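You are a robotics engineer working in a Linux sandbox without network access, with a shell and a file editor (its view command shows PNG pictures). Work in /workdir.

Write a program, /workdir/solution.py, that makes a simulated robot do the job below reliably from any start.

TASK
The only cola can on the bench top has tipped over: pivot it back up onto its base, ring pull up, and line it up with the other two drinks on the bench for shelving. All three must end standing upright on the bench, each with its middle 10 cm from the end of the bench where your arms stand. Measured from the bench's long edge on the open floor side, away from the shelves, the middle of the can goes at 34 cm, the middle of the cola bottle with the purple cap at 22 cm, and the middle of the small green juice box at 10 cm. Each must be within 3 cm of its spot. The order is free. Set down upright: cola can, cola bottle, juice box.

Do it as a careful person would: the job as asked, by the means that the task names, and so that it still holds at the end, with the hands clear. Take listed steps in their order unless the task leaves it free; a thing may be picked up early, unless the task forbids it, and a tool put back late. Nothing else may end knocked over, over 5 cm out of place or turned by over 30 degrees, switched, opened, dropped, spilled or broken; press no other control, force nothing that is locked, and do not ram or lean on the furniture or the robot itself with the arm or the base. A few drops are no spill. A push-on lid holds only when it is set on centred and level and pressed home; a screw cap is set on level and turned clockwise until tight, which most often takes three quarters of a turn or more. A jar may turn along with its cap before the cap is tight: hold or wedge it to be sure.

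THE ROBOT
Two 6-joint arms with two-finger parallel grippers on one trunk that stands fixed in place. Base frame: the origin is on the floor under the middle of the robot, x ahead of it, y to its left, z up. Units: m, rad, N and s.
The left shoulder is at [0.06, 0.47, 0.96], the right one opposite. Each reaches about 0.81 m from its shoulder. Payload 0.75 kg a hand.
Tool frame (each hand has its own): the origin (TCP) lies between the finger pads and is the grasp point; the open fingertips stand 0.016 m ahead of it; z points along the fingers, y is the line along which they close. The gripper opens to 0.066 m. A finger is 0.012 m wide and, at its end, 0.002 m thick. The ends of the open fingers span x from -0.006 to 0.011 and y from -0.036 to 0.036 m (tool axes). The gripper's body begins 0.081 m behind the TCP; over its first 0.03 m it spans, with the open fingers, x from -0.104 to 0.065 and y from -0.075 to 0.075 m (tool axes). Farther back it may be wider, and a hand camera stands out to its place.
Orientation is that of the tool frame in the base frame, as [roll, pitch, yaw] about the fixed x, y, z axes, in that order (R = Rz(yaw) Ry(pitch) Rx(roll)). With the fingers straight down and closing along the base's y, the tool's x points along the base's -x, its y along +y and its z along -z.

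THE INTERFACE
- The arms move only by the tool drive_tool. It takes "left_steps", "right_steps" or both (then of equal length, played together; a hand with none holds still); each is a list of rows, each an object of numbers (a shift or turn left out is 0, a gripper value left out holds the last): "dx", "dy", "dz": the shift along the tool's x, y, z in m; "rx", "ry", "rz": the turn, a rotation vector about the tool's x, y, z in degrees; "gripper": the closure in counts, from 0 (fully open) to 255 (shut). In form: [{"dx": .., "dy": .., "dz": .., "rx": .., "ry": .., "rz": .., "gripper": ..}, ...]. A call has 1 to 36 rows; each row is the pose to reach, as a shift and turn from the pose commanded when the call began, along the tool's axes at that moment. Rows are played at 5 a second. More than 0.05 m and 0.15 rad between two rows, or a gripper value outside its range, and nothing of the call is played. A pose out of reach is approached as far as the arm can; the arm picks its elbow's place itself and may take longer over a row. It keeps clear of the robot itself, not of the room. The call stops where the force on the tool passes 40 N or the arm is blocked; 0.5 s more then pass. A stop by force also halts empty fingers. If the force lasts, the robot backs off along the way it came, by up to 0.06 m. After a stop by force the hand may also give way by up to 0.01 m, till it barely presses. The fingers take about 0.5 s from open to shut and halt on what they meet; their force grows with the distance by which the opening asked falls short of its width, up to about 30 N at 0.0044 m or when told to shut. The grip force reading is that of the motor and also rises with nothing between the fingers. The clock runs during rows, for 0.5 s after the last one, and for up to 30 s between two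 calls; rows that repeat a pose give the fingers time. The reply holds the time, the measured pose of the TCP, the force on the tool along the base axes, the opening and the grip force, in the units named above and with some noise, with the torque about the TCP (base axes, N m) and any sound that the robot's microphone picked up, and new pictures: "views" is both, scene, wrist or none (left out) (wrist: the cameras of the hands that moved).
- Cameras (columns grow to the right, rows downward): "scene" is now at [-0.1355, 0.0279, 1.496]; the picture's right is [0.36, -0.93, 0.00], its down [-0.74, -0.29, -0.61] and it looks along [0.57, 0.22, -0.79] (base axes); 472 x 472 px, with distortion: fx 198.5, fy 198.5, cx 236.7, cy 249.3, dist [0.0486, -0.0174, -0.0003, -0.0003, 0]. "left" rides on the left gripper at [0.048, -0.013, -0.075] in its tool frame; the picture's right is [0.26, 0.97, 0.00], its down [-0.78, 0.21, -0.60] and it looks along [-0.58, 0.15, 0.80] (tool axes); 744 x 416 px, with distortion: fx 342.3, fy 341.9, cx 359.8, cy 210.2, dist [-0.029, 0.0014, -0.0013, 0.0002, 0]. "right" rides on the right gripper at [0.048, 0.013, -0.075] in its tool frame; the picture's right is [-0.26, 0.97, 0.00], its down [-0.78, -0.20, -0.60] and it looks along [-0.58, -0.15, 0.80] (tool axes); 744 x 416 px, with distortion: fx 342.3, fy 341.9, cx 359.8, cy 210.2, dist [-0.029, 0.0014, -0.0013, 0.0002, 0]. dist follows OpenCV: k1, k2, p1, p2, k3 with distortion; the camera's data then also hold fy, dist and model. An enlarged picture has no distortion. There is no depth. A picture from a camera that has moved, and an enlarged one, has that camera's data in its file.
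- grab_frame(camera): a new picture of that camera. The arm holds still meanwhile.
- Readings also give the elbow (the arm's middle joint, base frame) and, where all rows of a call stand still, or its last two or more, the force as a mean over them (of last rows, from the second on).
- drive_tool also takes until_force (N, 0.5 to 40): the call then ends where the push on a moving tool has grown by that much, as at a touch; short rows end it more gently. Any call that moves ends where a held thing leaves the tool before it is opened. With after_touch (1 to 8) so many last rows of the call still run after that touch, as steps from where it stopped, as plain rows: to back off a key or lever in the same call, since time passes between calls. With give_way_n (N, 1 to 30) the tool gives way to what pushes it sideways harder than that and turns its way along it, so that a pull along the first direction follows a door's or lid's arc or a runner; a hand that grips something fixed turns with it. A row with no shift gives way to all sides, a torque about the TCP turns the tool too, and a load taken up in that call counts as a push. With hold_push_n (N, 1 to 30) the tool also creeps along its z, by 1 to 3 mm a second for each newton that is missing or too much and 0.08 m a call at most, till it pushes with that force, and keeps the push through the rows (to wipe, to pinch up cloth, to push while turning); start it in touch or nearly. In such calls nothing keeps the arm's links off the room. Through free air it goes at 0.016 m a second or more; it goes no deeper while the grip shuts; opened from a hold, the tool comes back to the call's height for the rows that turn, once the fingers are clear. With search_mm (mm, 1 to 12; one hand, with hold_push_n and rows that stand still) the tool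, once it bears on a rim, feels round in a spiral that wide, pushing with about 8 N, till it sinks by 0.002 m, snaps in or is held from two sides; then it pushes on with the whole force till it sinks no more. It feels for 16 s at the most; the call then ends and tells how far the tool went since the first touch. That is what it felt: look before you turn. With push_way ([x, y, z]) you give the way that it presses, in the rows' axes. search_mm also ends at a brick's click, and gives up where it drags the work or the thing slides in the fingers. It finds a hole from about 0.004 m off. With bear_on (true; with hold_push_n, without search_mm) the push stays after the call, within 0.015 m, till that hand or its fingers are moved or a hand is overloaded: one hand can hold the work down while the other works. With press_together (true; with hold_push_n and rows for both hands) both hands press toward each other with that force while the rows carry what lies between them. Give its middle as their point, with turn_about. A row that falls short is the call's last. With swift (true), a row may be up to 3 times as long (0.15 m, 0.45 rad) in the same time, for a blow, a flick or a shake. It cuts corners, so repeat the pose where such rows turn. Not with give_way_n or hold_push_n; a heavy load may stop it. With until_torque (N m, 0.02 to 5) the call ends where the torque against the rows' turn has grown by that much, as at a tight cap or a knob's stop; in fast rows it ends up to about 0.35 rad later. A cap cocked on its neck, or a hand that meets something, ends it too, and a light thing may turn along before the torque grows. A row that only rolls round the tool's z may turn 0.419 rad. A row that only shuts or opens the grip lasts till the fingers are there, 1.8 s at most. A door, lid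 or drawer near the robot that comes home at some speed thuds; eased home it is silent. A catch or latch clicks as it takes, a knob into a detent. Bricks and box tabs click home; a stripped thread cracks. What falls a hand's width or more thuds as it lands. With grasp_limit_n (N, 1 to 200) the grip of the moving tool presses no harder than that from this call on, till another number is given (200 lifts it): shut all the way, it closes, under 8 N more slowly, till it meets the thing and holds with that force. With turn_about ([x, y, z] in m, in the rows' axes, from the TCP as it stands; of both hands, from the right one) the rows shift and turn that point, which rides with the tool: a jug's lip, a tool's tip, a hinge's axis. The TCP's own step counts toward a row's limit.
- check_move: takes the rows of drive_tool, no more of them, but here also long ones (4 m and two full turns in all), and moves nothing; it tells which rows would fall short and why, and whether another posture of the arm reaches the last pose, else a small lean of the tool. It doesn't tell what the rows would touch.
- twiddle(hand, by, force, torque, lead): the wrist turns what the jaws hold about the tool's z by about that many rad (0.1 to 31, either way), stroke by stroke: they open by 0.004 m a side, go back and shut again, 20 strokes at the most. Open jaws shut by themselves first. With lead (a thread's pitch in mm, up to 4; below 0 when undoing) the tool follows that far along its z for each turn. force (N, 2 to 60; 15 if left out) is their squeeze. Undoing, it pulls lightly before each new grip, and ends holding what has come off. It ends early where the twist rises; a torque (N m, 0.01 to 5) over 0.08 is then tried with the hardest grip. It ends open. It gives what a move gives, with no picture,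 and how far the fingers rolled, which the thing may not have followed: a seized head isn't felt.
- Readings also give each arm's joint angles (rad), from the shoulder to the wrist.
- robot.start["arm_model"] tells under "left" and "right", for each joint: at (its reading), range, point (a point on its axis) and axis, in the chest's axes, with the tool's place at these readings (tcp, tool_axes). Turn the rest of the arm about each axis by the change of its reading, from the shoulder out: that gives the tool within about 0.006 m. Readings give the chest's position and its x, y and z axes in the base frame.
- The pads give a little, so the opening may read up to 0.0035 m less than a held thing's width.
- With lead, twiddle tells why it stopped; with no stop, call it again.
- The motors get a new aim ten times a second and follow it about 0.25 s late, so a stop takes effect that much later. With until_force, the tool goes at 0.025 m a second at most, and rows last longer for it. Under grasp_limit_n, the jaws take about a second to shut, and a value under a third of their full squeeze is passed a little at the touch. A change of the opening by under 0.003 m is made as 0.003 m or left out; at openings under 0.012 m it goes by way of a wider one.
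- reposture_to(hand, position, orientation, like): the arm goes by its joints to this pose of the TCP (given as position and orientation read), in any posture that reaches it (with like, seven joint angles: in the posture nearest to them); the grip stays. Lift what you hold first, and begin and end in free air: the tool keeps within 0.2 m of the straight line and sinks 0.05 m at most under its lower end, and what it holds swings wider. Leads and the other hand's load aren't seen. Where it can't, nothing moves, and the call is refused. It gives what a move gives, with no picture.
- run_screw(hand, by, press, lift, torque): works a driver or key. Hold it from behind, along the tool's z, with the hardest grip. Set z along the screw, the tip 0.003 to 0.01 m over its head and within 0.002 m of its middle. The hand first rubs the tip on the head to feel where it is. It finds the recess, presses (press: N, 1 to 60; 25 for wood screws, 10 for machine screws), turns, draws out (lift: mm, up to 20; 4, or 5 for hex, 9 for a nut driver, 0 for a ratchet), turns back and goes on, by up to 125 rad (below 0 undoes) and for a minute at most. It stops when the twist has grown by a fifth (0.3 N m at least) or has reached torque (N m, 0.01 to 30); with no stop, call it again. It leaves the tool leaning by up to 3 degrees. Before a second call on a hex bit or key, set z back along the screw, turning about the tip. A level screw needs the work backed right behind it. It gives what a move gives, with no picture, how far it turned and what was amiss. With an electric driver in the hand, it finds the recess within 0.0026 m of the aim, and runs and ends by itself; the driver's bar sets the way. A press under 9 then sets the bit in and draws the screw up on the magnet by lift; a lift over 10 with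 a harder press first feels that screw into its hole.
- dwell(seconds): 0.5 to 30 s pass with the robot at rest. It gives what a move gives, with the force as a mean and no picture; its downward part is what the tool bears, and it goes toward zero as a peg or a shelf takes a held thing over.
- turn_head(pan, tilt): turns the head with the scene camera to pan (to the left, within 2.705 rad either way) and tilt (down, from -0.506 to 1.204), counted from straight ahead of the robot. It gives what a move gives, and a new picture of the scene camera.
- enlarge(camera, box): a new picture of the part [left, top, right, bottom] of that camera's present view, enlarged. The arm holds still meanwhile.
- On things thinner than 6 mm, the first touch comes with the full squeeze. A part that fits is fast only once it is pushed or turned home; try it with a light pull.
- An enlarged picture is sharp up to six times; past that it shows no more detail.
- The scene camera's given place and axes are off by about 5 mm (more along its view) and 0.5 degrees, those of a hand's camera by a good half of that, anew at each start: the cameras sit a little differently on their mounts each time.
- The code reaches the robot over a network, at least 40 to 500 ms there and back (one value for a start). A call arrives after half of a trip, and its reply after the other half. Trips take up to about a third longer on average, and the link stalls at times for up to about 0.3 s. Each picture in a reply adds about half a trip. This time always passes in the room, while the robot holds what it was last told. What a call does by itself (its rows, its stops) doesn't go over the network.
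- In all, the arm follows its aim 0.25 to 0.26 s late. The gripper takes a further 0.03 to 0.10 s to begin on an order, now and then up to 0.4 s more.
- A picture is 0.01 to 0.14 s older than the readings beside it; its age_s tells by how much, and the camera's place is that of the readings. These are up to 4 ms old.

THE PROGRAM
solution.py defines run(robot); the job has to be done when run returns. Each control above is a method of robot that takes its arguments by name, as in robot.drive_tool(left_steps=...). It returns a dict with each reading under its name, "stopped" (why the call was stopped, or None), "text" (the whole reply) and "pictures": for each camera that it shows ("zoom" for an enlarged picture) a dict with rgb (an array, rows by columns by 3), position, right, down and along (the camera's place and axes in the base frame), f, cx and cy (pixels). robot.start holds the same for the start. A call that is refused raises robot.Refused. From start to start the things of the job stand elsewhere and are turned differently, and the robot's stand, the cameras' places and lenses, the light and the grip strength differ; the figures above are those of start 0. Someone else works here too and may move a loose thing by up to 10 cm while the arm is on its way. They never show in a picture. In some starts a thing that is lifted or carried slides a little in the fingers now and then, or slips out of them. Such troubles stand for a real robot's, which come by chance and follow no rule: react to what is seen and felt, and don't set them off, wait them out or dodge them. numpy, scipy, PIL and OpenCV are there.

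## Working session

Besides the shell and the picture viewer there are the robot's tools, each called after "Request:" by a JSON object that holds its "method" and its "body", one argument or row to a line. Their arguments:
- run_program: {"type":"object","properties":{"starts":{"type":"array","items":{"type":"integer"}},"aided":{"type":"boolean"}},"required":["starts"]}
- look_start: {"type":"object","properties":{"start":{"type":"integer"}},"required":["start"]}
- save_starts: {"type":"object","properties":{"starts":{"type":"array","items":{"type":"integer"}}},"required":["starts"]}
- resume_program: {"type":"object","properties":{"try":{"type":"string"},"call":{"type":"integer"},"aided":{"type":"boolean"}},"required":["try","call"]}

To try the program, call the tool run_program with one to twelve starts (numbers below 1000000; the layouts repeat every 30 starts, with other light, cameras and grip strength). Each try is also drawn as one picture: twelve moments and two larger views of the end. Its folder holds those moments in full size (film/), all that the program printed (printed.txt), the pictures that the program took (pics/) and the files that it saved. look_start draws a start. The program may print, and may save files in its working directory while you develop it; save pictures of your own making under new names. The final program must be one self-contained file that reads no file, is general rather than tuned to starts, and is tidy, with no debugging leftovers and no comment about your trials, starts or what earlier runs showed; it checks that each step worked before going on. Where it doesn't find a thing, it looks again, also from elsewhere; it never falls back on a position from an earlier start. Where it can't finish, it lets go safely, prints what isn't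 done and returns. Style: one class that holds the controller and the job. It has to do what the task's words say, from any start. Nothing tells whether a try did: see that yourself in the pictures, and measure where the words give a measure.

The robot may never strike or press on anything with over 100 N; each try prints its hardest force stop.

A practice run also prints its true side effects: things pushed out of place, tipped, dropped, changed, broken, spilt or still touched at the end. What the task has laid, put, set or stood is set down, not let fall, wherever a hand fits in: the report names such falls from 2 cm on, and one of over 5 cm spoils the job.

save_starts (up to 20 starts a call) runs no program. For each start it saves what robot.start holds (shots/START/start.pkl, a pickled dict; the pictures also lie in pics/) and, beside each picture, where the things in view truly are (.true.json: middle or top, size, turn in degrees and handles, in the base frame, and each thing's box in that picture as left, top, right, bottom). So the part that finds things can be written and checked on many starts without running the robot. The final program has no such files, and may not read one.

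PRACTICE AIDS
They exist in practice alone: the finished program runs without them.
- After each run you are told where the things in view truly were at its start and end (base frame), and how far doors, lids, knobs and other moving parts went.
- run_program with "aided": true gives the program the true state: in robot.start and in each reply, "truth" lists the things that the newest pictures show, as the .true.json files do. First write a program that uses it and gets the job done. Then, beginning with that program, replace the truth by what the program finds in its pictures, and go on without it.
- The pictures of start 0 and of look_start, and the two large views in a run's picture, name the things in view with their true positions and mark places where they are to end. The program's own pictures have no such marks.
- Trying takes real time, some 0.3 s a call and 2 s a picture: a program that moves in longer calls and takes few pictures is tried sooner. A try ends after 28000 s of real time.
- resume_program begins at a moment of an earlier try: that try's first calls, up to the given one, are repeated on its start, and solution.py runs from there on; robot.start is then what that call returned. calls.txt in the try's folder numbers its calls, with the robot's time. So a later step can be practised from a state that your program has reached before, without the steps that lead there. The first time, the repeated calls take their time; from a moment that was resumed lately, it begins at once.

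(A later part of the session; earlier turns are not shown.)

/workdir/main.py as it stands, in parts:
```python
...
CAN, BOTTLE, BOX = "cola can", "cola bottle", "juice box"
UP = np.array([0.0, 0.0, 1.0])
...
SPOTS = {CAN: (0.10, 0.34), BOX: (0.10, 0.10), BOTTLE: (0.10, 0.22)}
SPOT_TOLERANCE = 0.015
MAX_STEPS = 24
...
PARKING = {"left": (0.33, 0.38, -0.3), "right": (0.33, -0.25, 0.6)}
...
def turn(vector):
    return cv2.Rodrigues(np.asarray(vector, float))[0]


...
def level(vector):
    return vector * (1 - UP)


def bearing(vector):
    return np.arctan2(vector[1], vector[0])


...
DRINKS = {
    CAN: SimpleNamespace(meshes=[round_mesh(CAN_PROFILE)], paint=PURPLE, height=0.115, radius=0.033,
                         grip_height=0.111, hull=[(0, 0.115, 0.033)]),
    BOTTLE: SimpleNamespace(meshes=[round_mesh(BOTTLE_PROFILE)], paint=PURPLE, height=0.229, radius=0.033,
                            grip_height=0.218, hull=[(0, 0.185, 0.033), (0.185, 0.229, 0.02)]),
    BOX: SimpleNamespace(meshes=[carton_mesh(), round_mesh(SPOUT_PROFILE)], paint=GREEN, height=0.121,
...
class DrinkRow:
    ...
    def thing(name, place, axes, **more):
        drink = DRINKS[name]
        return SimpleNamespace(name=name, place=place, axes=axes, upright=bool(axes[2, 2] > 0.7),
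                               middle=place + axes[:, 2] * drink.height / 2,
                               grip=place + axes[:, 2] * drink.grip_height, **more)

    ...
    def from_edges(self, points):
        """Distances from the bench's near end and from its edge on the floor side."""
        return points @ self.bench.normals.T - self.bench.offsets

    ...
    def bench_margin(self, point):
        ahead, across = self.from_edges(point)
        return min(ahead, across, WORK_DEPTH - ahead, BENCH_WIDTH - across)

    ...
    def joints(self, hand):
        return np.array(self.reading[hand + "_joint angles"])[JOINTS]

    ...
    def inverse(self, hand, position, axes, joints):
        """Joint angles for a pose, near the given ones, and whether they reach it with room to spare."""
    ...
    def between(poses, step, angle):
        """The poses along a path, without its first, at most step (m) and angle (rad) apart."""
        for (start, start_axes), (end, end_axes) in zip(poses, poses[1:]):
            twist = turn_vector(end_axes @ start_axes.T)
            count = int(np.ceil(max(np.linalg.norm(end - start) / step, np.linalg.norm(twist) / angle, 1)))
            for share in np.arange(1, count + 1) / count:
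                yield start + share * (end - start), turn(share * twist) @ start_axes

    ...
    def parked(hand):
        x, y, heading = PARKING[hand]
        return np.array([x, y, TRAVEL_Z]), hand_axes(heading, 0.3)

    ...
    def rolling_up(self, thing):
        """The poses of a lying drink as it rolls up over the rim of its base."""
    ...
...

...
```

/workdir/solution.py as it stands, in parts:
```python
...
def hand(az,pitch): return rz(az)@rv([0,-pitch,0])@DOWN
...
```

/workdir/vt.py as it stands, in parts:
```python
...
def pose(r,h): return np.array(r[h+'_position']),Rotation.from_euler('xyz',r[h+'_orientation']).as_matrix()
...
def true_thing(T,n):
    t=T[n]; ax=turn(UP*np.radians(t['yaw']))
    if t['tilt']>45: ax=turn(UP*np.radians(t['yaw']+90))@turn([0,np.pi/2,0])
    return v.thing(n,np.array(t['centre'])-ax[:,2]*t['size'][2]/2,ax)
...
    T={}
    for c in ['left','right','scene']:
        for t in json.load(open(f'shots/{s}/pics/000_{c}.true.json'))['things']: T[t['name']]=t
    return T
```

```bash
            for heading, lean in product(headings, leans):
                askew = np.arccos(np.cos(heading - easiest))
                yield askew + abs(lean - leans[0]) + 3 * stretch, hand, hand_axes(heading, lean)

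    def plan(self, thing, goal, room):
        """The easiest way to stand a lying drink up, or to carry an upright one to a goal, or None."""
        if (thing.name, thing.upright) not in GRIPS:
            return None
        drink, grip = DRINKS[thing.name], GRIPS[thing.name, thing.upright]
        body = round_mesh([(z, drink.radius, CLEAR) for z in np.linspace(0, drink.hull[0][1], 4)], 12)[0]
        options = []
        for detour, course in self.routes(thing, goal) if thing.upright else [(0, self.rolling_up(thing))]:
            swept = [(pose.place, pose.axes) for pose in course]
            if (self.room_along(body.reshape(-1, 3), swept, thing.name) >= room
                    and self.bench_margin(course[-1].place) > drink.radius):
                options += [(10 * detour + effort, hand, axes, course) for effort, hand, axes in self.holds(course)]
        for _, hand, axes, course in sorted(options, key=lambda option: option[0]):
            path = [self.station(thing, axes, back, up) for back, up in grip.stations]
            shifts = [pose.grip - thing.grip for pose in course]
            path = [self.hover(hand, *path[0]), *path, *((path[-1][0] + shift, axes) for shift in shifts)]
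            path += self.way_out(hand, *path[-1])
            if self.room_along(HAND_POINTS, path[:-1], thing.name) >= room and self.reaches(hand, path):
                return SimpleNamespace(thing=thing, hand=hand, axes=axes, grip=grip, hover=path[0], shifts=shifts)
        return None

    def misplaced(self):
        """The drinks in sight that don't stand on their spots, those that gave the least trouble first."""
        things = [self.things[name] for name in sorted(SPOTS, key=self.failures.get) if name in self.things]
        return [thing for thing in things if not thing.upright
                or np.linalg.norm(self.from_edges(thing.middle) - SPOTS[thing.name]) > SPOT_TOLERANCE]

    def plans(self):
        """Plans for the next step, the best first. Last come those that only move a drink out of the way."""
        for room, thing in product((AMPLE_ROOM, LEAST_ROOM), self.misplaced()):
            yield self.plan(thing, self.on_bench(SPOTS[thing.name]), room)
        for thing in self.things.values():
            others = [other.middle for other in self.things.values() if other is not thing]
            others += [self.on_bench(SPOTS[name]) for name in SPOTS if name != thing.name]

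            def spacing(place):
                return np.linalg.norm(level(place - others), axis=1).min()

            if thing.upright and spacing(thing.place) < 0.17:
                places = [self.on_bench(at) for at in product((0.1, 0.2, 0.3), (0.08, 0.2, 0.32, 0.44, 0.56))]
                for place in sorted(places, key=lambda place: np.linalg.norm(place - thing.place)):
                    if spacing(place) > 0.19:
                        yield self.plan(thing, place, LEAST_ROOM)

    # ---------------------------------------------------------------- handling

    @staticmethod
    def squared(axes, thing):
        """The hand's axes, turned as little as will make the jaws close squarely on a thing."""
        closing = axes[:, 1] @ thing.axes * (1 - UP)
        if thing.name == BOX:
            closing *= np.abs(closing) == np.abs(closing).max()
        return turn(np.cross(axes[:, 1], thing.axes @ unit(closing))) @ axes

    def look_closely(self, hand, thing, reach):
        view = self.hand_view(hand)
        seen = self.fit_near(view, thing, reach)
        self.note('near', hand, (seen.grip - thing.grip) * 1e3, np.degrees(turn_vector(seen.axes @ thing.axes.T)), 'tool', (seen.grip - self.pose(hand)[0]) @ self.pose(hand)[1] * 1e3, 'mount', self.mounts[hand][0] * 1e3, self.mounts[hand][1], fit=seen, view=view)  #D
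        if seen.support < 0.4 or np.linalg.norm(seen.grip - thing.grip) > 1.5 * reach:
            raise RuntimeError(f"the {hand} hand's camera doesn't show the {thing.name} where it was")
        return seen

    def take(self, plan):
        """Brings the open hand round a drink, station by station by its camera, and grips it."""
        hand, thing, axes, grip = plan.hand, plan.thing, plan.axes, plan.grip
        self.drive(hand, [plan.hover], 0.15)
        self.check_unmoved(self.things)
        reach, slack = 0.035, 0.01
        for back, up in grip.stations + grip.stations[-1:] * 4:
            self.settle(hand, *self.station(thing, axes, back, up), slack)
            self.check_unmoved(name for name in self.things if name != thing.name)
            thing = self.look_closely(hand, thing, reach)
            axes = self.squared(axes, thing)
            reach, slack = 0.012, 0.7 * np.array(grip.slack)
            position, now = self.pose(hand)
            if (np.abs((thing.grip - position) @ now - grip.pad) < grip.slack).all():
                break
        else:
            raise RuntimeError(f"the {hand} hand did not get round the {thing.name}")
        self.grip(hand, 255, grip.force)
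        self.check_held(plan)

    def holding(self, plan):
        narrowest, widest = plan.grip.widths
        return narrowest < self.reading[plan.hand + "_opening"] < widest

    def check_held(self, plan):
        if not self.holding(plan):
            raise RuntimeError(f"the {plan.thing.name} is not held as it should be")

    def pivot(self, plan):
        """Raises the can's top along an arc. It swivels between the fingertips while its base stays down."""
        start, axes = self.pose(plan.hand)
        sinking = np.linspace(0, 0.003, len(plan.shifts))
        path = [(start + shift - UP * sink, axes) for shift, sink in zip(plan.shifts, sinking)]
        for part in (path[1:7], path[7:12], path[12:]):
            self.drive(plan.hand, part, 0.04)
            self.note('pivot', peek=True)  #D
            self.check_held(plan)

    def carry(self, plan):
        """Carries a drink just above the bench, so that it can't fall far."""
        start, axes = self.pose(plan.hand)
        self.settle(plan.hand, start + UP * LIFT, axes, 0.004)
        self.note('lifted', peek=True)  #D
        self.check_held(plan)
        path = [(start + UP * LIFT + shift, axes) for shift in plan.shifts[1:]]
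        self.drive(plan.hand, path, 0.06)
        self.note('carried', peek=True)  #D
        self.check_held(plan)

    def set_down(self, hand):
        """Lowers a held drink in small steps till the bench keeps the hand from following, then eases off."""
        pressed, step = 0.0, 0.004
        for _ in range(14):
            position, axes = self.pose(hand)
            short = self.drive(hand, [(position - UP * step, axes)], 0.02)[2]
            pressed = pressed + short if short > step / 2 else max(short, 0)
            if pressed > 1.5 * step:
                break
        self.note('down', peek=True)  #D

    def let_go(self, plan):
        try:
            if self.holding(plan):
                self.set_down(plan.hand)
        finally:
            self.grip(plan.hand, 0, plan.grip.force)

    def withdraw(self, hand):
        """Lifts the hand clear of the drinks and parks it out of the scene camera's way."""
        if np.linalg.norm(self.pose(hand)[0] - self.parked(hand)[0]) > 0.03:
            way = self.way_out(hand, *self.pose(hand))
            self.drive(hand, way[:1], 0.06)
            self.drive(hand, way[1:], 0.15)

    def perform(self, plan):
        try:
            self.take(plan)
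            if plan.thing.upright:
                self.carry(plan)
            else:
                self.pivot(plan)
        finally:
            self.let_go(plan)

    # ---------------------------------------------------------------- the job

    def work(self):
        for steps_left in reversed(range(MAX_STEPS)):
            plan = None
            try:
                for hand in PARKING:
                    self.withdraw(hand)
                self.survey()
                if not steps_left or not self.misplaced() or not (plan := next(filter(None, self.plans()), None)):
                    break
                self.note('PLAN', plan.thing.name, plan.hand, 'heading', bearing(np.cross(plan.axes[:, 1], UP)), 'lean', np.arccos(min(1, -plan.axes[2, 2])), plan.shifts[1] * 1e3, plan.shifts[-1] * 1e3)  #D
                self.perform(plan)
            except RuntimeError as trouble:
                print(f"Looking again, as {trouble}")
                self.note('TROUBLE', trouble)  #D
                if plan:
                    self.failures[plan.thing.name] += 1
        self.report()

    def report(self):
        undone = [f"the {name} was not found" for name in self.unseen()]
        undone += [f"the {thing.name} is not {'on its spot' if thing.upright else 'upright'}"
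                   for thing in self.misplaced()]
        print(f"Not done: {'; '.join(undone)}." if undone else "Done: all three drinks stand on their spots.")


def run(robot):
    DrinkRow(robot).work()
EOF
cat > dev.py <<'EOF'


import pickle, time, traceback
np.set_printoptions(precision=1, suppress=True, linewidth=250)
def _truth(rep):
    t = rep.get('truth', [])
    if isinstance(t, dict): t = t['things']
    return {a['name']: a for a in t}
class Dev(DrinkRow):
    def __init__(s, robot):
        super().__init__(robot); s.log = [('start', {}, robot.start)]; s.out = open('out.txt', 'w'); s.fits = []
        s.T = _truth(robot.start); s.aided = bool(s.T)
    def call(s, control, **a):
        r = super().call(control, **a); s.log.append((control, a, r))
        for n, t in _truth(r).items():
            o = s.T.get(n); s.T[n] = t
            if n in SPOTS and (o is None or np.abs(np.subtract(o['centre'], t['centre'])).max() > 0.0005 or o['tilt'] != t['tilt']):
                print('      TRUE', n, np.array(t['centre']) * 1e3, 'yaw', t['yaw'], 'tilt', t['tilt'], file=s.out)
        if 'sound' in r.get('text', '') or 'heard' in r.get('text', ''):
            print('      SOUND', [l for l in r['text'].splitlines() if 'sound' in l or 'heard' in l], file=s.out)
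        return r
    def note(s, *a, rough=None, fit=None, view=None, peek=False):
        a = ['%.2f' % x if isinstance(x, (float, np.floating)) else x for x in a]
        if rough: a += ['rough %.2f %.2f' % (rough.support, rough.cover), rough.upright]
        if fit:
            a += ['fit %.2f %.2f' % (fit.support, fit.cover)]
            if rough: a += [fit.upright, s.from_edges(fit.middle) * 1e3]
            s.fits.append((len(s.log) - 1, a[0], fit.name, fit.place, fit.axes, view['position'], fit.support, fit.cover))
        print(len(s.log) - 1, s.reading['time_s'], *a, file=s.out)
        if peek and s.aided: s.call('grab_frame', camera='scene')
def run(robot):
    d = Dev(robot)
    try: d.work()
    finally:
        d.out.close(); pickle.dump((d.log, d.fits), open('log.pkl', 'wb'))
EOF
cat > build.py <<'EOF'
import sys
src=open('main.py').read()
if sys.argv[1]=='dev': src+=open('dev.py').read()
else: src=''.join(l for l in src.splitlines(True) if not l.rstrip().endswith('#D'))
open('solution.py','w').write(src)
EOF
cat > vt.py <<'EOF'
import pickle,glob,sys,time,json
import numpy as np,cv2
exec(open('main.py').read())
np.set_printoptions(precision=2,suppress=True,linewidth=200)
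DrinkRow.note=lambda *a,**k:None
def make(start): return DrinkRow(SimpleNamespace(start=start))
v=make(pickle.load(open('shots/0/start.pkl','rb')))
def pose(r,h): return np.array(r[h+'_position']),Rotation.from_euler('xyz',r[h+'_orientation']).as_matrix()
def draw(view,meshes,place,axes,sc=1,box=None,gain=1.5,text=''):
    im=np.clip(view['rgb'][:,:,::-1]*gain,0,255).astype(np.uint8)
    P=v.edges(view,meshes,place,axes)[0]; q=v.project(view,place+P@axes.T)
    if box is not None:
        c=(q.min(0)+q.max(0))/2 if len(q) else np.array([236,200]); s=(q.max(0)-q.min(0)).max()*1.25+10 if len(q) else 400
        sc=box/s; M=np.array([[sc,0,box/2-sc*c[0]],[0,sc,box/2-sc*c[1]]]); im=cv2.warpAffine(im,M,(box,box),flags=cv2.INTER_CUBIC); q=q*sc+M[:,2]
    for a in q: cv2.circle(im,(int(a[0]*16),int(a[1]*16)),10,(0,0,255),-1,cv2.LINE_AA,4)
    cv2.putText(im,text,(3,14),0,.5,(0,0,0),3);cv2.putText(im,text,(3,14),0,.5,(0,255,255),1)
    return im
def sheet(ims,cols,out='v/a.png'):
    h=max(i.shape[0] for i in ims); w=max(i.shape[1] for i in ims)
    M=np.zeros((-(-len(ims)//cols)*h,cols*w,3),np.uint8)
    for k,i in enumerate(ims): M[k//cols*h:k//cols*h+i.shape[0],k%cols*w:k%cols*w+i.shape[1]]=i
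    cv2.imwrite(out,M)
def truth(rep):
    t=rep.get('truth',[])
    if isinstance(t,dict): t=t['things']
    return {a['name']:a for a in t}
def true_thing(T,n):
    t=T[n]; ax=turn(UP*np.radians(t['yaw']))
    if t['tilt']>45: ax=turn(UP*np.radians(t['yaw']+90))@turn([0,np.pi/2,0])
    return v.thing(n,np.array(t['centre'])-ax[:,2]*t['size'][2]/2,ax)
def layout(s):
    T={}
    for c in ['left','right','scene']:
        for t in json.load(open(f'shots/{s}/pics/000_{c}.true.json'))['things']: T[t['name']]=t
    return T
EOF
cat > t7.py <<'EOF'
exec(open('vt.py').read())
for f in sorted(glob.glob('runs/00[79]*/log.pkl')):
    log=pickle.load(open(f,'rb')); T=truth(log[0][1]); T.update(truth(log[4][1]))
    w=v.develop(log[5][1]['pictures']['zoom'])
    v.bench=v.find_bench(w); e=np.array(T['restocking bench']['top'][:2])-[.88,.36]
    print(f[5:16],'corner err',(v.on_bench(np.zeros(2))[:2]-e)*1e3,np.degrees([v.bench.normals[0,1],-v.bench.normals[1,0]]))
    for k,n in enumerate((CAN,BOTTLE,BOX)):
        S=v.sightings(w,n)
        z=v.develop(log[6+k][1]['pictures']['zoom']); th=true_thing(T,n); t0=time.time()
        r=v.fit_resting(z,n,v.project(z,S[0].middle),8); t1=time.time()
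        ex=''
        if n==CAN: ex='dir %.3f'%(r.axes[:,2]@th.axes[:,2])
        if n==BOX: ex='yaw err %.1f'%((np.degrees(turn_vector(r.axes@th.axes.T)[2])+90)%180-90)
        print('    ',n[-3:],np.array([v.merit(s) for s in S]),int(S[0].upright),int(r.upright),'err',((v.from_edges(r.middle)-(th.middle[:2]-e))*1e3).round(0),'cov %.2f sup %.2f'%(r.cover,r.support),ex)
EOF
python t7.py
```

```text
007_start12 corner err [ 3.26 -6.28] [-0.25 -0.25]
     can [0.56 0.17] 0 0 err [ 3. 17.] cov 0.81 sup 0.76 dir 1.000
     tle [0.5  0.49 0.21] 1 1 err [12. 10.] cov 0.74 sup 0.71 
     box [0.64] 1 1 err [10.  3.] cov 0.75 sup 0.68 yaw err -2.0
007_start21 corner err [-6.49  1.47] [0.75 0.5 ]
     can [0.65 0.27 0.15] 0 0 err [-1.  2.] cov 0.82 sup 0.81 dir 1.000
     tle [0.74 0.74] 1 1 err [-5.  2.] cov 0.91 sup 0.78 
     box [0.68] 1 1 err [-4.  4.] cov 0.88 sup 0.67 yaw err 0.2
007_start3/ corner err [-9. -1.] [-0.5 -0. ]
     can [0.57 0.12] 0 0 err [-2.  2.] cov 0.81 sup 0.80 dir 1.000
     tle [0.56 0.56] 1 1 err [-4.  1.] cov 0.77 sup 0.69 
     box [0.65] 1 1 err [-3.  3.] cov 0.74 sup 0.70 yaw err -0.3
007_start7/ corner err [-5.48 -3.54] [0.25 0.25]
     can [0.58 0.17] 0 0 err [0. 5.] cov 0.82 sup 0.80 dir 1.000
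     tle [0.61 0.61 0.2 ] 1 1 err [-3.  3.] cov 0.75 sup 0.77 
     box [0.65] 1 1 err [-2.  4.] cov 0.74 sup 0.67 yaw err 0.7
007_start8/ corner err [ 0.74 -4.27] [ 0.25 -0.25]
     can [0.59 0.15] 0 0 err [-1.  3.] cov 0.82 sup 0.80 dir 1.000
     tle [0.62 0.61] 1 1 err [-3.  4.] cov 0.79 sup 0.74 
     box [0.7] 1 1 err [-2.  3.] cov 0.74 sup 0.68 yaw err -0.2
009_start0/ corner err [16.51 -1.66] [0.25 0.25]
     can [0.64 0.16] 0 0 err [-1.  4.] cov 0.82 sup 0.79 dir 1.000
     tle [0.62 0.62 0.21] 1 1 err [-0.  4.] cov 0.78 sup 0.74 
     box [0.68] 1 1 err [-1.  3.] cov 0.74 sup 0.70 yaw err 0.4
009_start1/ corner err [-8. -1.] [ 0. -0.]
     can [0.54 0.25 0.16] 0 0 err [-1.  2.] cov 0.81 sup 0.78 dir 1.000
     tle [0.68 0.67 0.21] 1 1 err [-3.  3.] cov 0.88 sup 0.74 
     box [0.66] 1 1 err [0. 3.] cov 0.75 sup 0.71 yaw err -0.8
009_start10 corner err [ 1.71 -1.98] [-0.25 -0.5 ]
     can [0.61 0.15] 0 0 err [-3.  1.] cov 0.83 sup 0.81 dir 1.000
     tle [0.67 0.67 0.2 ] 1 1 err [-4.  3.] cov 0.78 sup 0.79 
     box [0.68] 1 1 err [-2.  3.] cov 0.73 sup 0.70 yaw err -0.8
009_start15 corner err [  2.4  -16.46] [0.75 0.5 ]
     can [0.52 0.13] 0 0 err [-2.  2.] cov 0.81 sup 0.79 dir 1.000
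     tle [0.62 0.61] 1 1 err [-5.  5.] cov 0.79 sup 0.72 
     box [0.54] 1 1 err [-3.  5.] cov 0.67 sup 0.61 yaw err 1.8
009_start16 corner err [-4. -3.] [ 0. -0.]
     can [0.63 0.24 0.14] 0 0 err [-1.  0.] cov 0.82 sup 0.81 dir 1.000
     tle [0.71 0.71] 1 1 err [-8. -0.] cov 0.87 sup 0.75 
     box [0.6] 1 1 err [-7.  3.] cov 0.73 sup 0.59 yaw err -3.0
009_start2/ corner err [ 1.48 -5.  ] [-0.25 -0.  ]
     can [0.59 0.18] 0 0 err [-1.  3.] cov 0.82 sup 0.79 dir 1.000
     tle [0.61 0.6  0.21] 1 1 err [-1.  4.] cov 0.78 sup 0.74 
     box [0.62] 1 1 err [-0.  4.] cov 0.71 sup 0.63 yaw err -0.6
009_start22 corner err [-3.27 -1.53] [0.25 0.25]
     can [0.6  0.26 0.18] 0 0 err [-0.  5.] cov 0.82 sup 0.80 dir 1.000
     tle [0.68 0.68] 1 1 err [0. 4.] cov 0.88 sup 0.76 
     box [0.7] 1 1 err [1. 3.] cov 0.76 sup 0.68 yaw err 0.6
009_start23 corner err [-0.48  3.74] [-0.25 -0.25]
     can [0.57 0.22 0.12] 0 0 err [-3. -3.] cov 0.82 sup 0.80 dir 1.000
     tle [0.67 0.66] 1 1 err [-6. -1.] cov 0.87 sup 0.71 
     box [0.59] 1 1 err [-4.  3.] cov 0.85 sup 0.54 yaw err 1.6
009_start26 corner err [ 6.54 -8.42] [0.25 0.5 ]
     can [0.57 0.24 0.16] 0 0 err [0. 9.] cov 0.81 sup 0.78 dir 1.000
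     tle [0.66 0.66] 1 1 err [4. 6.] cov 0.88 sup 0.74 
     box [0.65] 1 1 err [3. 4.] cov 0.75 sup 0.70 yaw err -1.1
009_start27 corner err [-4.52 -3.76] [-0.25  0.25]
     can [0.6  0.14] 0 0 err [ 0. 10.] cov 0.82 sup 0.80 dir 1.000
     tle [0.57 0.56] 1 1 err [2. 4.] cov 0.78 sup 0.69 
     box [0.67] 1 1 err [2. 3.] cov 0.76 sup 0.71 yaw err -1.7
009_start4/ corner err [-0.32 -9.53] [-0.25 -0.5 ]
     can [0.59 0.13] 0 0 err [-2.  3.] cov 0.82 sup 0.80 dir 1.000
     tle [0.6  0.6  0.21] 1 1 err [-3.  4.] cov 0.80 sup 0.76 
     box [0.67] 1 1 err [-1.  4.] cov 0.75 sup 0.70 yaw err -0.6
009_start9/ corner err [ 3. -1.] [-0.5 -0. ]
     can [0.63 0.13] 0 0 err [-1.  5.] cov 0.83 sup 0.81 dir 1.000
     tle [0.62 0.62 0.21] 1 1 err [-2.  2.] cov 0.78 sup 0.71 
     box [0.7] 1 1 err [-2.  3.] cov 0.75 sup 0.66 yaw err -2.5
```

```bash
cd /workdir && sed -i 's/^SPOT_TOLERANCE = 0.015/SPOT_TOLERANCE = 0.012/' main.py && cat > t10.py <<'EOF'
exec(open('vt.py').read())
rng=np.random.default_rng(int(sys.argv[2]) if len(sys.argv)>2 else 0); move=int(sys.argv[1])
for s in range(30):
    st=pickle.load(open(f'shots/{s}/start.pkl','rb')); v=make(st); T=layout(s)
    v.reading=dict(st)
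    for h in PARKING:
        j=v.joints(h)
        for p,R in v.between([v.pose(h),v.parked(h)],.03,.1): j,ok=v.inverse(h,p,R,j)
        v.reading[h+'_position']=p; v.reading[h+'_orientation']=Rotation.from_matrix(R).as_euler('xyz'); v.reading[h+'_joint angles']=np.insert(j,2,0)
    v.bench=SimpleNamespace(normals=np.eye(3)[:2],offsets=np.array(T['restocking bench']['top'][:2])-[.88,.36])
    v.things={n:true_thing(T,n) for n in SPOTS}
    out=[]; t0=time.time(); when=rng.integers(0,4) if move==1 else 0 if move else -1
    for k in range(10):
        if k==when:
            for _ in range(100):
                n=list(SPOTS)[rng.integers(3)] if move<3 else CAN; t=v.things[n]; d=turn(UP*rng.uniform(0,6.3))[:,0]*rng.uniform(.04,.1); R=turn(UP*rng.uniform(-1,1)*(.5 if move<4 else 3.1))@t.axes
                m=t.middle+d
                if v.bench_margin(m)>(.03 if t.upright else .05) and all(np.linalg.norm(level(o.middle-m))>(.08 if t.upright and o.upright else .11) for o in v.things.values() if o is not t): break
            v.things[n]=v.thing(n,m-R[:,2]*DRINKS[n].height/2,R); out.append(f'<{n[-3:]} {(v.from_edges(m)*100).round()} {bearing(-R[:,2]):.1f}>')
        if not v.misplaced(): break
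        p=next(filter(None,v.plans()),None)
        if p is None: out.append('STUCK'); break
        t=p.thing
        out.append('%s %s h%.1f l%.1f%s'%(t.name[-3:] if t.upright else 'piv',p.hand[0],bearing(np.cross(p.axes[:,1],UP)),np.arccos(min(1,-p.axes[2,2])),' b%.0f'%(np.linalg.norm(p.shifts[1])*100) if t.upright and p.shifts[1].any() else ''))
        v.things[t.name]=v.thing(t.name,t.place+p.shifts[-1],t.axes) if t.upright else v.rolling_up(t)[-1]
    print(s,' | '.join(out),'%.1fs'%(time.time()-t0))
EOF
python t10.py 0
```

```text
0 piv l h-0.8 l0.0 | can l h-0.5 l0.3 | box r h0.6 l0.8 | tle l h-0.7 l0.8 0.1s
1 piv l h-0.8 l0.0 | can l h-0.5 l0.3 | box r h1.0 l0.8 | tle l h-0.6 l1.0 0.1s
2 piv l h-0.8 l0.0 | can l h-0.5 l0.3 | box r h1.0 l0.8 | tle l h-0.6 l1.0 0.1s
3 piv l h-0.8 l0.0 | can l h-0.5 l0.3 | box r h0.7 l0.8 | tle l h-0.7 l0.8 0.1s
4 piv l h-0.8 l0.0 | can l h-0.4 l0.3 | box r h0.8 l0.8 | tle l h-0.6 l0.8 0.1s
5 piv l h-0.8 l0.0 | can l h-0.5 l0.3 | box r h0.2 l0.8 | tle l h-0.7 l0.8 0.1s
6 piv l h-0.8 l0.0 | can l h-0.5 l0.3 | box r h1.3 l0.8 | tle l h-0.7 l0.8 0.1s
7 piv l h-0.8 l0.0 | can l h-0.5 l0.3 | box r h0.6 l0.8 | tle l h-0.7 l1.0 0.1s
8 piv l h-0.8 l0.0 | can l h-0.6 l0.3 | box r h0.8 l0.5 | tle l h-0.8 l1.0 0.1s
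9 box r h1.6 l0.8 | tle l h-0.7 l0.8 | piv l h-0.8 l0.0 | can l h-0.9 l0.6 0.1s
10 piv l h-0.8 l0.0 | can l h-0.4 l0.3 | box r h0.7 l0.8 | tle l h-0.6 l0.8 0.1s
11 piv l h-0.8 l0.0 | can l h-0.5 l0.3 | box r h0.4 l0.8 | tle l h-0.7 l0.8 0.1s
12 piv l h-0.8 l0.0 | can l h-0.6 l0.3 | box r h1.5 l0.8 | tle l h-0.8 l1.0 0.1s
13 piv l h-0.8 l0.0 | can l h-0.5 l0.3 | box r h0.2 l0.8 | tle l h-0.7 l0.8 0.1s
14 piv l h-0.8 l0.0 | can l h-0.5 l0.3 | box r h0.2 l0.8 | tle l h-0.7 l0.8 0.1s
15 piv l h-0.8 l0.0 | can l h-0.6 l0.3 | box r h0.1 l0.8 | tle l h-0.8 l1.0 0.1s
16 piv l h-0.8 l0.0 | can l h-0.4 l0.3 | box r h1.6 l1.0 | tle l h-0.6 l0.8 0.1s
17 piv l h-0.8 l0.0 | can l h-0.5 l0.3 | box r h0.9 l0.5 | tle l h-0.6 l0.8 0.1s
18 piv l h-0.8 l0.0 | can l h-0.5 l0.3 | box r h1.4 l0.8 | tle l h-0.7 l0.8 0.1s
19 piv l h-0.8 l0.0 | can l h-0.6 l0.3 | box r h1.0 l0.5 | tle l h-0.8 l1.0 0.1s
20 piv l h-0.8 l0.0 | can l h-0.5 l0.3 | box r h0.9 l0.5 | tle l h-0.7 l0.8 0.1s
21 piv l h-0.8 l0.0 | can l h-0.5 l0.3 | box r h1.4 l0.8 | tle l h-0.7 l0.8 0.1s
22 piv l h-0.8 l0.0 | can l h-0.5 l0.3 | box r h-0.0 l0.8 | tle l h-0.7 l1.0 0.1s
23 box r h1.3 l0.8 | tle l h-0.7 l0.8 | piv l h-0.8 l0.0 | can l h-0.9 l0.6 0.1s
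24 piv l h-0.8 l0.0 | can l h-0.4 l0.3 | box r h0.9 l0.8 | tle l h-0.6 l0.8 0.1s
25 piv l h-0.8 l0.0 | can l h-0.5 l0.3 | box r h0.8 l0.8 | tle l h-0.7 l0.8 0.1s
26 piv l h-0.8 l0.0 | can l h-0.5 l0.3 | box r h1.6 l0.8 | tle l h-0.7 l0.8 0.1s
27 piv l h-0.8 l0.0 | can l h-0.5 l0.3 | box r h1.2 l0.8 | tle l h-0.7 l0.8 0.1s
28 piv l h-0.8 l0.0 | can l h-0.6 l0.3 | box r h0.5 l0.5 | tle r h0.9 l1.0 0.1s
29 piv l h-0.8 l0.0 | can l h-0.5 l0.3 | box r h1.2 l0.8 | tle l h-0.7 l0.8 0.1s
```

```bash
cd /workdir && python build.py dev
```

```text
(no output)
```

Request:
{"method": "run_program", "body": {
  "starts": [0,9],
  "aided": true
}}

```text
start 0: the program ran to its end; ended at 232 s after 240 calls; force stops 2, the hardest at 40 N; side effects: none; picture: runs/010_start0/film.png
truly, at the start (base frame, m): cola can middle [0.403, 0.364, 0.833], turned 45.0 degrees; restocking bench top [1.17, 0.245, 0.8], turned 90.0 degrees; cola bottle middle [0.607, 0.072, 0.913], turned -23.0 degrees; juice box middle [0.426, -0.087, 0.859], turned 35.0 degrees; lid middle [0.426, -0.087, 0.916], turned 35.0 degrees; bottle cap middle [0.607, 0.072, 1.021], turned -23.0 degrees
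truly, at the end (base frame, m): cola can middle [0.399, 0.22, 0.858], turned 52.0 degrees; restocking bench top [1.17, 0.245, 0.8], turned 90.0 degrees; cola bottle middle [0.394, 0.101, 0.913], turned -21.0 degrees; juice box middle [0.393, -0.012, 0.859], turned 39.0 degrees; ring pull middle [0.399, 0.219, 0.914], turned to -0.0 degrees (shut 0.0, open 100.0); bottle cap middle [0.394, 0.101, 1.021], turned -21.0 degrees; lid middle [0.393, -0.012, 0.916], turned 39.0 degrees
truly, parts that move: ring pull turns from 0 (shut) to 100 (open) degrees: -0 at the start, -0 to -0 on the way, -0 at the end; left bench drawer slides from 0 (shut) to 380 (open) mm: 0 at the start, 0 to 0 on the way, 0 at the end
Looking again, as the left arm stopped: stopped in row 1 (left hand): the force on the tool passed its limit at 40 N (the readings are from after the stop); the commanded pose is now the measured one
Looking again, as the left hand did not get to its place
Looking again, as the left hand did not get to its place
Looking again, as the left hand did not get to its place
Looking again, as the left hand did not get to its place
Looking again, as the left hand did not get to its place
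Looking again, as the left hand did not get to its place
Looking again, as the left hand did not get to its place
Looking again, as the left hand did not get to its place
Looking again, as the left hand did not get to its place
Looking again, as the left hand did not get to its place
Looking again, as the left arm stopped: stopped in row 4 (left hand): the force on the tool passed its limit at 40 N (the readings are from after the stop); the commanded pose is now the measured one
Looking again, as the left hand did not get to its place
Looking again, as the left hand did not get to its place
Looking again, as the left hand did not get to its place
Looking again, as the left hand did not get to its place
Done: all three drinks stand on their spots.

start 9: the program ran to its end; ended at 30 s after 26 calls; force stops 0; side effects: none; picture: runs/010_start9/film.png
truly, at the start (base frame, m): cola can middle [0.403, 0.364, 0.833], turned 45.0 degrees; restocking bench top [1.17, 0.245, 0.8], turned 90.0 degrees; cola bottle middle [0.527, 0.188, 0.913], turned -32.0 degrees; juice box middle [0.474, -0.026, 0.859], turned 91.0 degrees; lid middle [0.474, -0.026, 0.916], turned 91.0 degrees; bottle cap middle [0.527, 0.188, 1.021], turned -32.0 degrees; left bench drawer middle [0.632, 0.041, 0.681], slid to 0.0 (shut 0.0, open 0.38)
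truly, at the end (base frame, m): cola can middle [0.403, 0.364, 0.833], turned 45.0 degrees; restocking bench top [1.17, 0.245, 0.8], turned 90.0 degrees; cola bottle middle [0.527, 0.188, 0.913], turned -32.0 degrees; juice box middle [0.474, -0.026, 0.859], turned 91.0 degrees; lid middle [0.474, -0.026, 0.916], turned 91.0 degrees; bottle cap middle [0.527, 0.188, 1.021], turned -32.0 degrees
truly, parts that move: left bench drawer slides from 0 (shut) to 380 (open) mm: 0 at the start, 0 to 0 on the way, 0 at the end
Looking again, as the right hand did not get to its place
Looking again, as the right hand did not get to its place
Looking again, as the right hand did not get to its place
Looking again, as the right hand did not get to its place
Looking again, as the right hand did not get to its place
Looking again, as the right hand did not get to its place
Looking again, as the right hand did not get to its place
Looking again, as the right hand did not get to its place
Looking again, as the right hand did not get to its place
Looking again, as the right hand did not get to its place
Looking again, as the right hand did not get to its place
Looking again, as the right hand did not get to its place
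Looking again, as the right hand did not get to its place
Looking again, as the right hand did not get to its place
Looking again, as the right hand did not get to its place
Looking again, as the right hand did not get to its place
Looking again, as the right hand did not get to its place
Looking again, as the right hand did not get to its place
Looking again, as the right hand did not get to its place
Looking again, as the right hand did not get to its place
Looking again, as the right hand did not get to its place
Looking again, as the right hand did not get to its place
Looking again, as the right hand did not get to its place
Looking again, as the right hand did not get to its place
Not done: the juice box was not found; the cola bottle was not found; the cola can was not found.
```

```bash
cd /workdir && head -8 runs/010_start9/out.txt; head -100 runs/010_start0/out.txt | cut -c1-220; python -c "
import pickle
log,_=pickle.load(open('runs/010_start9/log.pkl','rb'))
for k in (3,4): print(log[k][1],log[k][2]['text'])"
```

```text
1 1.3 drive left [ 323.4  266.1 1118.9] miss [ 1.2 -0.6 -1.1] [0.1 0.2 0.1] F [-10.5, 7.3, -10.1] 65.90
2 5.1 drive left [ 329.1  381.4 1120.7] miss [-0.9  1.4  0.7] [-0.4 -0.  -0. ] F [-8.6, 3.3, -9.0] 65.90
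3 6.3 drive right [ 353.2  -15.7 1027.6] miss [ -1.   -1.4 -46.3] [ 0.2 -0.1 -0. ] F [-2.7, -4.7, -0.5] 65.90
3 6.3 TROUBLE the right hand did not get to its place
4 7.4 drive right [ 353.2  -15.7 1027.6] miss [  0.   0. -60.] [0. 0. 0.] F [-2.1, -2.9, -0.3] 65.90
4 7.4 TROUBLE the right hand did not get to its place
5 8.5 drive right [ 352.6  -16.8 1032.6] miss [ -0.6  -1.1 -55. ] [ 0.2 -0.2 -0. ] F [-4.0, -5.7, -0.9] 65.90
5 8.5 TROUBLE the right hand did not get to its place
1 1.2 drive left [ 341.4  242.7 1119.4] miss [-0.9  0.9 -0.6] [ 0.1 -0.  -0. ] F [-12.0, 10.3, -11.5] 65.90
2 4.6 drive left [ 329.8  379.5 1119.7] miss [-0.2 -0.5 -0.3] [-0.5  0.2  0.1] F [0.2, -1.6, -10.1] 65.90
3 6.4 drive right [ 345.8  -68.2 1077.6] miss [-0.6 -0.1  0.3] [ 0.2 -0.2  0.2] F [-14.9, -21.5, -13.8] 65.90
4 10.3 drive right [ 330.2 -251.7 1121.7] miss [ 0.2 -1.7  1.7] [ 0.2  0.3 -0.4] F [8.7, 9.0, 6.5] 65.90
6 11.5 bench [0.5 0.3] [ 1.  0. -0.  1.] [ 306. -118.]
7 11.5 find juice box rough 0.80 0.74 True fit 0.70 0.74 True [135.1  31. ]
8 11.5 find cola bottle rough 0.74 0.71 True fit 0.75 0.78 True [316.7 190.5]
9 11.5 find cola can rough 0.73 0.76 False fit 0.80 0.82 False [111.9 483.2]
9 11.5 PLAN cola can left heading -0.78 lean 0.00 [ 2.3 -2.3  8.4] [ 98.8 -97.   78.3]
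10 15.8 drive left [ 357.2  425.3 1121.4] miss [ 0.9 -0.6  1.4] [-0.4  0.  -0.1] F [7.7, -2.8, 7.7] 65.90
11 15.8 unmoved juice box 0.75 [0. 0.] 0.75
11 15.8 unmoved cola bottle 0.72 [0. 0.] 0.72
11 15.8 unmoved cola can 0.76 [-1.  0.] 0.77
12 19.7 drive left [355.4 425.5 929.4] miss [-0.9 -0.4 -3.6] [ 0.2  0.1 -0.1] F [-8.7, 1.4, -1.5] 65.90
13 19.7 unmoved juice box 0.75 [0. 0.] 0.75
13 19.7 unmoved cola bottle 0.73 [0. 0.] 0.73
14 19.7 near left [-9.6  0.5 -2.7] [-0.6  0.4 -0.4] tool [-24.2  -5.6  99. ] mount [-1.4 -0.1  3.4] 0.85 fit 0.82 0.76
15 21.8 drive left [362.3 415.6 872.3] miss [2.6 1.8 2. ] [-0.1 -0.2  0.3] F [3.3, 0.4, 6.7] 65.90
16 22.8 drive left [358.5 413.3 869. ] miss [-1.2 -0.5 -1.3] [ 0.   0.1 -0.1] F [1.3, 1.3, 5.1] 65.90
17 22.8 unmoved juice box 0.75 [0. 0.] 0.75
17 22.8 unmoved cola bottle 0.72 [0. 0.] 0.72
18 22.8 near left [-2.  -1.4  2.3] [ 0.4  0.8 -0.2] tool [-12.7  -1.1  36.4] mount [-1.5  0.   2.4] 0.87 fit 0.77 0.77
19 24.4 drive left [357.3 412.9 845. ] miss [-0.4  0.5  2.4] [0.1 0.2 0. ] F [4.0, 1.1, 6.9] 65.90
20 25.2 drive left [358.2 410.8 842.6] miss [ 0.5 -1.6  0. ] [ 0.1 -0.1  0.1] F [3.7, 1.0, 7.2] 65.90
21 26.0 drive left [357.9 411.3 842.3] miss [ 0.2 -1.1 -0.3] [-0.1 -0.  -0. ] F [3.5, -2.1, 3.8] 65.90
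22 26.0 unmoved juice box 0.75 [0. 0.] 0.75
22 26.0 unmoved cola bottle 0.72 [0. 0.] 0.72
23 26.0 near left [-0.6 -0.8  1. ] [ 0.3  0.1 -0.1] tool [-11.8  -0.3   8.8] mount [-1.5  0.   2.4] 0.87 fit 0.72 0.75
24 27.1 drive left [363.8 403.4 843.3] miss [-1.9  0.3 -0.2] [ 0.2  0.1 -0.4] F [-12.7, 3.9, 0.1] 65.90
25 27.9 drive left [365.1 403.  843.3] miss [-0.6 -0.1 -0.2] [0.1 0.1 0.1] F [-12.0, 2.0, 2.6] 65.90
26 27.9 unmoved juice box 0.76 [0. 0.] 0.76
26 27.9 unmoved cola bottle 0.72 [0. 0.] 0.72
27 27.9 near left [-0.2  0.  -0.9] [-0.2 -0.2  0. ] tool [-0.7  0.4 10.7] mount [-1.6  0.1  1.4] 0.88 fit 0.76 0.76
      TRUE cola can [404. 365. 833.] yaw 45.0 tilt 90
28 29.9 grip left 255 [366.5 402.8 843.3] 55.90 17.40 None
      TRUE cola can [420. 349. 849.] yaw 49.0 tilt 63
30 33.0 drive left [386.8 384.4 885.2] miss [-0.9  2.4 -2.5] [0.1 0.2 0.2] F [-6.3, 3.3, -7.2] 55.90
30 33.0 pivot
      TRUE cola can [439. 329. 861.] yaw 51.0 tilt 38
32 35.7 drive left [416.8 354.3 915.7] miss [0.2 0.7 1.7] [ 0.2 -0.2 -0.2] F [-14.6, 6.3, -2.2] 55.90
32 35.7 pivot
      TRUE cola can [466. 301. 858.] yaw 52.0 tilt 2
34 39.2 drive left [467.  303.2 923.9] miss [ 1.7 -2.6  5.3] [-0.4 -0.8 -0.1] F [-13.0, 6.6, 2.8] 55.90
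34 39.2 pivot
      TRUE cola can [467. 301. 858.] yaw 52.0 tilt 2
      TRUE cola can [467. 300. 858.] yaw 52.0 tilt 1
36 40.3 drive left [469.1 301.2 923.2] miss [ 2.1 -2.   3.3] [-0.3 -0.4  0. ] F [8.0, -4.0, 16.1] 55.90
      TRUE cola can [468. 300. 858.] yaw 52.0 tilt 1
37 41.3 drive left [469.8 300.6 923. ] miss [ 0.7 -0.6  3.8] [-0.4 -0.5  0. ] F [10.4, -6.2, 21.6] 55.90
37 41.3 down
      TRUE cola can [467. 299. 858.] yaw 52.0 tilt 0
39 43.4 grip left 0 [469.6 300.1 923.1] 65.70 0.00 None
41 45.3 drive left [468.1 301.1 964.6] miss [ -1.5   1.  -18.5] [ 1.2  2.4 -0. ] F [-2.6, 2.0, -9.0] 65.70
42 49.1 drive left [ 326.   382.2 1122.7] miss [-4.   2.2  2.7] [-0.2 -1.1 -0.4] F [9.6, -5.0, 8.0] 65.70
44 50.2 bench [0.5 0.3] [ 1.  0. -0.  1.] [ 306. -118.]
45 50.2 find juice box rough 0.80 0.74 True fit 0.70 0.74 True [135.2  31. ]
46 50.2 find cola bottle rough 0.74 0.72 True fit 0.74 0.78 True [316.6 190.5]
47 50.2 find cola can rough 0.64 0.81 True fit 0.77 0.85 True [175.8 417.1]
47 50.2 PLAN cola can left heading -0.50 lean 0.30 [0. 0. 0.] [-75.5 -77.5   0. ]
48 53.9 drive left [ 427.5  331.6 1118.9] miss [-0.4  1.8 -1.1] [0.6 0.3 0.1] F [-11.6, 4.5, -8.6] 65.70
49 53.9 unmoved juice box 0.76 [0. 0.] 0.76
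49 53.9 unmoved cola bottle 0.72 [0. 0.] 0.72
49 53.9 unmoved cola can 0.77 [-1. -1.] 0.80
50 57.1 drive left [431.3 326.7 983.4] miss [ 3.4 -3.1  0.9] [-0.4 -0.3 -0.4] F [0.9, -1.1, 6.0] 65.70
51 57.1 unmoved juice box 0.76 [0. 0.] 0.76
51 57.1 unmoved cola bottle 0.73 [0. 0.] 0.73
52 57.1 near left [-11.3  -0.9  -3.4] [ 1.2 -0.4 -2. ] tool [-20.9  -4.5  86.2] mount [-1.6  0.1  1.4] 0.88 fit 0.69 0.81
53 58.9 drive left [437.2 319.3 939.5] miss [-1.3  2.5  0.4] [0.1 0.3 0.2] F [3.6, 0.2, 7.3] 65.70
54 58.9 unmoved juice box 0.75 [0. 0.] 0.75
54 58.9 unmoved cola bottle 0.72 [0. 0.] 0.72
55 58.9 near left [-0.8 -1.4  1.6] [ 0.1 -0.1  2.1] tool [-26.8  -3.8  39.7] mount [-1.6  0.1  1.4] 0.88 fit 0.70 0.83
56 60.5 drive left [463.8 300.8 936.9] miss [-0.2 -0.2  0.1] [0.2 0.  0. ] F [-13.4, 6.1, -3.4] 65.70
57 60.5 unmoved juice box 0.76 [0. 0.] 0.76
57 60.5 unmoved cola bottle 0.72 [0. 0.] 0.72
58 60.5 near left [-0.8 -0.2  0.6] [-0.1  0.  -1.4] tool [ 3.8 -0.7 27.1] mount [-1.6  0.1  1.4] 0.88 fit 0.71 0.82
59 61.8 drive left [468.9 297.2 920.8] miss [ 1.3 -1.3 -0.6] [-0.   0.1  0. ] F [3.2, -1.6, 6.9] 65.70
60 61.8 unmoved juice box 0.75 [0. 0.] 0.75
60 61.8 unmoved cola bottle 0.72 [0. 0.] 0.72
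61 61.8 near left [-0.4 -0.4  0.4] [ 0.1  0.  -2.3] tool [ 5.1 -0.   9.5] mount [-1.6  0.1  1.4] 0.88 fit 0.73 0.82
62 63.4 grip left 255 [469.1 296.7 920. ] 59.80 17.60 None
      TRUE cola can [466. 300. 858.] yaw 52.0 tilt 1
64 65.0 drive left [467.2 298.1 925.9] miss [-1.9  1.4 -8.1] [ 0.6  1.2 -0.2] F [3.6, -1.5, -11.3] 55.60
      TRUE cola can [468. 297. 865.] yaw 53.0 tilt 2
65 65.7 drive left [468.1 296.5 932.4] miss [-1.  -0.2 -1.6] [0.1 0.4 0.4] F [-0.7, 1.7, -12.3] 55.60
65 65.7 lifted
      TRUE cola can [396. 224. 868.] yaw 52.0 tilt 2
67 68.8 drive left [395.5 222.  934.8] miss [1.9 2.8 0.8] [ 0.5 -0.6 -0.3] F [10.8, -6.0, -7.3] 55.60
67 68.8 carried
      TRUE cola can [396. 222. 867.] yaw 53.0 tilt 3
69 69.9 drive left [395.1 220.2 934. ] miss [-0.4 -1.8  3.2] [-0.2 -0.5  0.1] F [7.9, -4.9, 1.3] 55.60
      TRUE cola can [396. 221. 865.] yaw 53.0 tilt 3
70 70.9 drive left [395.  219.4 932.6] miss [-0.1 -0.8  2.6] [-0.2 -0.1  0.1] F [1.3, -1.3, 3.3] 55.60
      TRUE cola can [395. 221. 861.] yaw 53.0 tilt 3
71 71.9 drive left [394.5 219.5 928.1] miss [-0.5  0.1 -0.5] [-0.1  0.1 -0. ] F [2.1, -1.3, 3.7] 55.60
      TRUE cola can [396. 221. 859.] yaw 53.0 tilt 3
72 72.9 drive left [395.3 218.6 925.8] miss [ 0.8 -0.9  1.7] [-0.1 -0.2 -0.1] F [4.9, -3.3, 5.0] 55.60
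      TRUE cola can [397. 220. 858.] yaw 52.0 tilt 2
73 73.9 drive left [396.8 218.3 925.6] miss [ 1.5 -0.3  3.8] [-0.3 -0.5 -0.2] F [5.8, -3.1, 8.0] 55.60
      TRUE cola can [398. 220. 858.] yaw 52.0 tilt 1
74 74.8 drive left [398.6 217.4 925.4] miss [ 1.8 -0.9  3.8] [-0.2 -0.7 -0.1] F [5.0, -3.2, 10.8] 55.60
{'right_steps': [{'dx': -0.0002373320228219373, 'dy': 0.00034446482504685327, 'dz': -0.00565185716803318, 'rx': 0.3859278082385462, 'ry': 0.24729534809624343, 'rz': -0.004579262974898956}, {'dx': 0.0006074133846220496, 'dy': -0.0009842109748706513, 'dz': -0.024228740909772447, 'rx': -0.38435194002633954, 'ry': -0.24973821329846585, 'rz': -0.002105187968946792}, {'dx': 0.0007638810108638192, 'dy': -0.0012379510239692074, 'dz': -0.03414836639656254, 'rx': -0.3847426527831973, 'ry': -0.24913380051307468, 'rz': -0.0014443372045180294}, {'dx': 0.0017547312492983492, 'dy': -0.002784810318794268, 'dz': -0.0441097749700754, 'rx': 4.745977856433891e-06, 'ry': 1.2856827408490337e-05, 'rz': -0.0021076850028800614}, {'dx': 0.0018765417811398041, 'dy': -0.0029890681216232225, 'dz': -0.05407142302479024, 'rx': -4.153096369507281e-05, 'ry': 8.392674517536618e-05, 'rz': -0.002428295600647873}, {'dx': 0.0019973580706284066, 'dy': -0.0031922362623377654, 'dz': -0.06403287565234891, 'rx': -3.7703665477988695e-05, 'ry': 7.758238209697189e-05, 'rz': -0.0027557163232827626}]} time_s: 6.3
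left_position: [0.3289, 0.3819, 1.1203]
left_orientation: [-3.136, 0.298, 2.843]
left_contact_force: [-7.4, 4.2, -10.0]
left_ft_torque: [-0.21, -0.3, -0.03]
left_opening: 0.0659
left_finger_force: 0.0
left_joint angles: [0.316, -0.429, 0.0, 1.82, 0.0, 1.454, 0.016]
left_elbow: [-0.007, 0.4921, 1.258]
right_position: [0.3532, -0.0157, 1.0276]
right_orientation: [-3.129, -0.007, -3.14]
right_contact_force: [-2.7, -4.7, -0.5]
right_ft_torque: [0.11, 0.03, 0.02]
right_opening: 0.0659
right_finger_force: 0.0
right_joint angles: [0.998, 0.894, 0.0, 0.243, 0.0, 2.019, 0.995]
right_elbow: [0.2071, -0.2421, 1.1009]
right hand out of reach, approached as far as the arm can: row 2 (row 2: the arm is stretched; short by 0.017 m and 0.017 rad)
right joints allow a turn about the tool's z of: [1.92, -4.014]
chest position: [0.0002, -0.0001, 0.96]
chest axes: [[1.0, 0.0, 0.0], [0.0, 1.0, 0.0], [0.0, 0.0, 1.0]]
head pan, tilt: [0.464, 0.853]
{'right_steps': [{'dx': -0.0007270958206222407, 'dy': 0.00111150835721315, 'dz': -0.009926305482358051, 'rx': -0.38523024528385097, 'ry': -0.2484000874548593, 'rz': 0.0010504832866239833}, {'dx': -0.0005745673969919698, 'dy': 0.0008662568447695775, 'dz': -0.0198275731116614, 'rx': -0.38589313848799883, 'ry': -0.24737386301344566, 'rz': 0.0024780775953697665}, {'dx': 0.0003960289085139855, 'dy': -0.0006504020822408442, 'dz': -0.029789495780532218, 'rx': -0.0011210990205226, 'ry': 0.0017345974126459303, 'rz': 0.001706451905220011}, {'dx': 0.0004976651497933249, 'dy': -0.0008244187930518676, 'dz': -0.03975163575140471, 'rx': -0.0011621863828115801, 'ry': 0.0017975135872086547, 'rz': 0.001272496324334372}, {'dx': 0.0005983908488495267, 'dy': -0.0009973231827653472, 'dz': -0.0497135743248844, 'rx': -0.001169373482174739, 'ry': 0.0018080355136466935, 'rz':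 0.0008366681759263803}, {'dx': 0.000698358981788559, 'dy': -0.0011689482428005424, 'dz': -0.05967540576964324, 'rx': -0.001177656069619038, 'ry': 0.001820261429674315, 'rz': 0.00041294308720245433}]} time_s: 7.4
left_position: [0.3289, 0.3819, 1.1203]
left_orientation: [-3.136, 0.298, 2.843]
left_contact_force: [-7.8, 4.6, -9.7]
left_ft_torque: [-0.22, -0.29, -0.03]
left_opening: 0.0659
left_finger_force: 0.0
left_joint angles: [0.316, -0.429, 0.0, 1.82, 0.0, 1.454, 0.016]
left_elbow: [-0.007, 0.4921, 1.258]
right_position: [0.3532, -0.0157, 1.0276]
right_orientation: [-3.129, -0.007, -3.14]
right_contact_force: [-2.1, -2.9, -0.3]
right_ft_torque: [0.29, -0.08, 0.0]
right_opening: 0.0659
right_finger_force: 0.0
right_joint angles: [0.998, 0.895, 0.0, 0.243, 0.0, 2.019, 0.995]
right_elbow: [0.2071, -0.2421, 1.1009]
right hand out of reach, approached as far as the arm can: row 1 (row 1: the arm is stretched; short by 0.008 m and 0.0 rad)
right joints allow a turn about the tool's z of: [1.92, -4.014]
chest position: [0.0002, -0.0001, 0.96]
chest axes: [[1.0, 0.0, 0.0], [0.0, 1.0, 0.0], [0.0, 0.0, 1.0]]
head pan, tilt: [0.464, 0.853]
```

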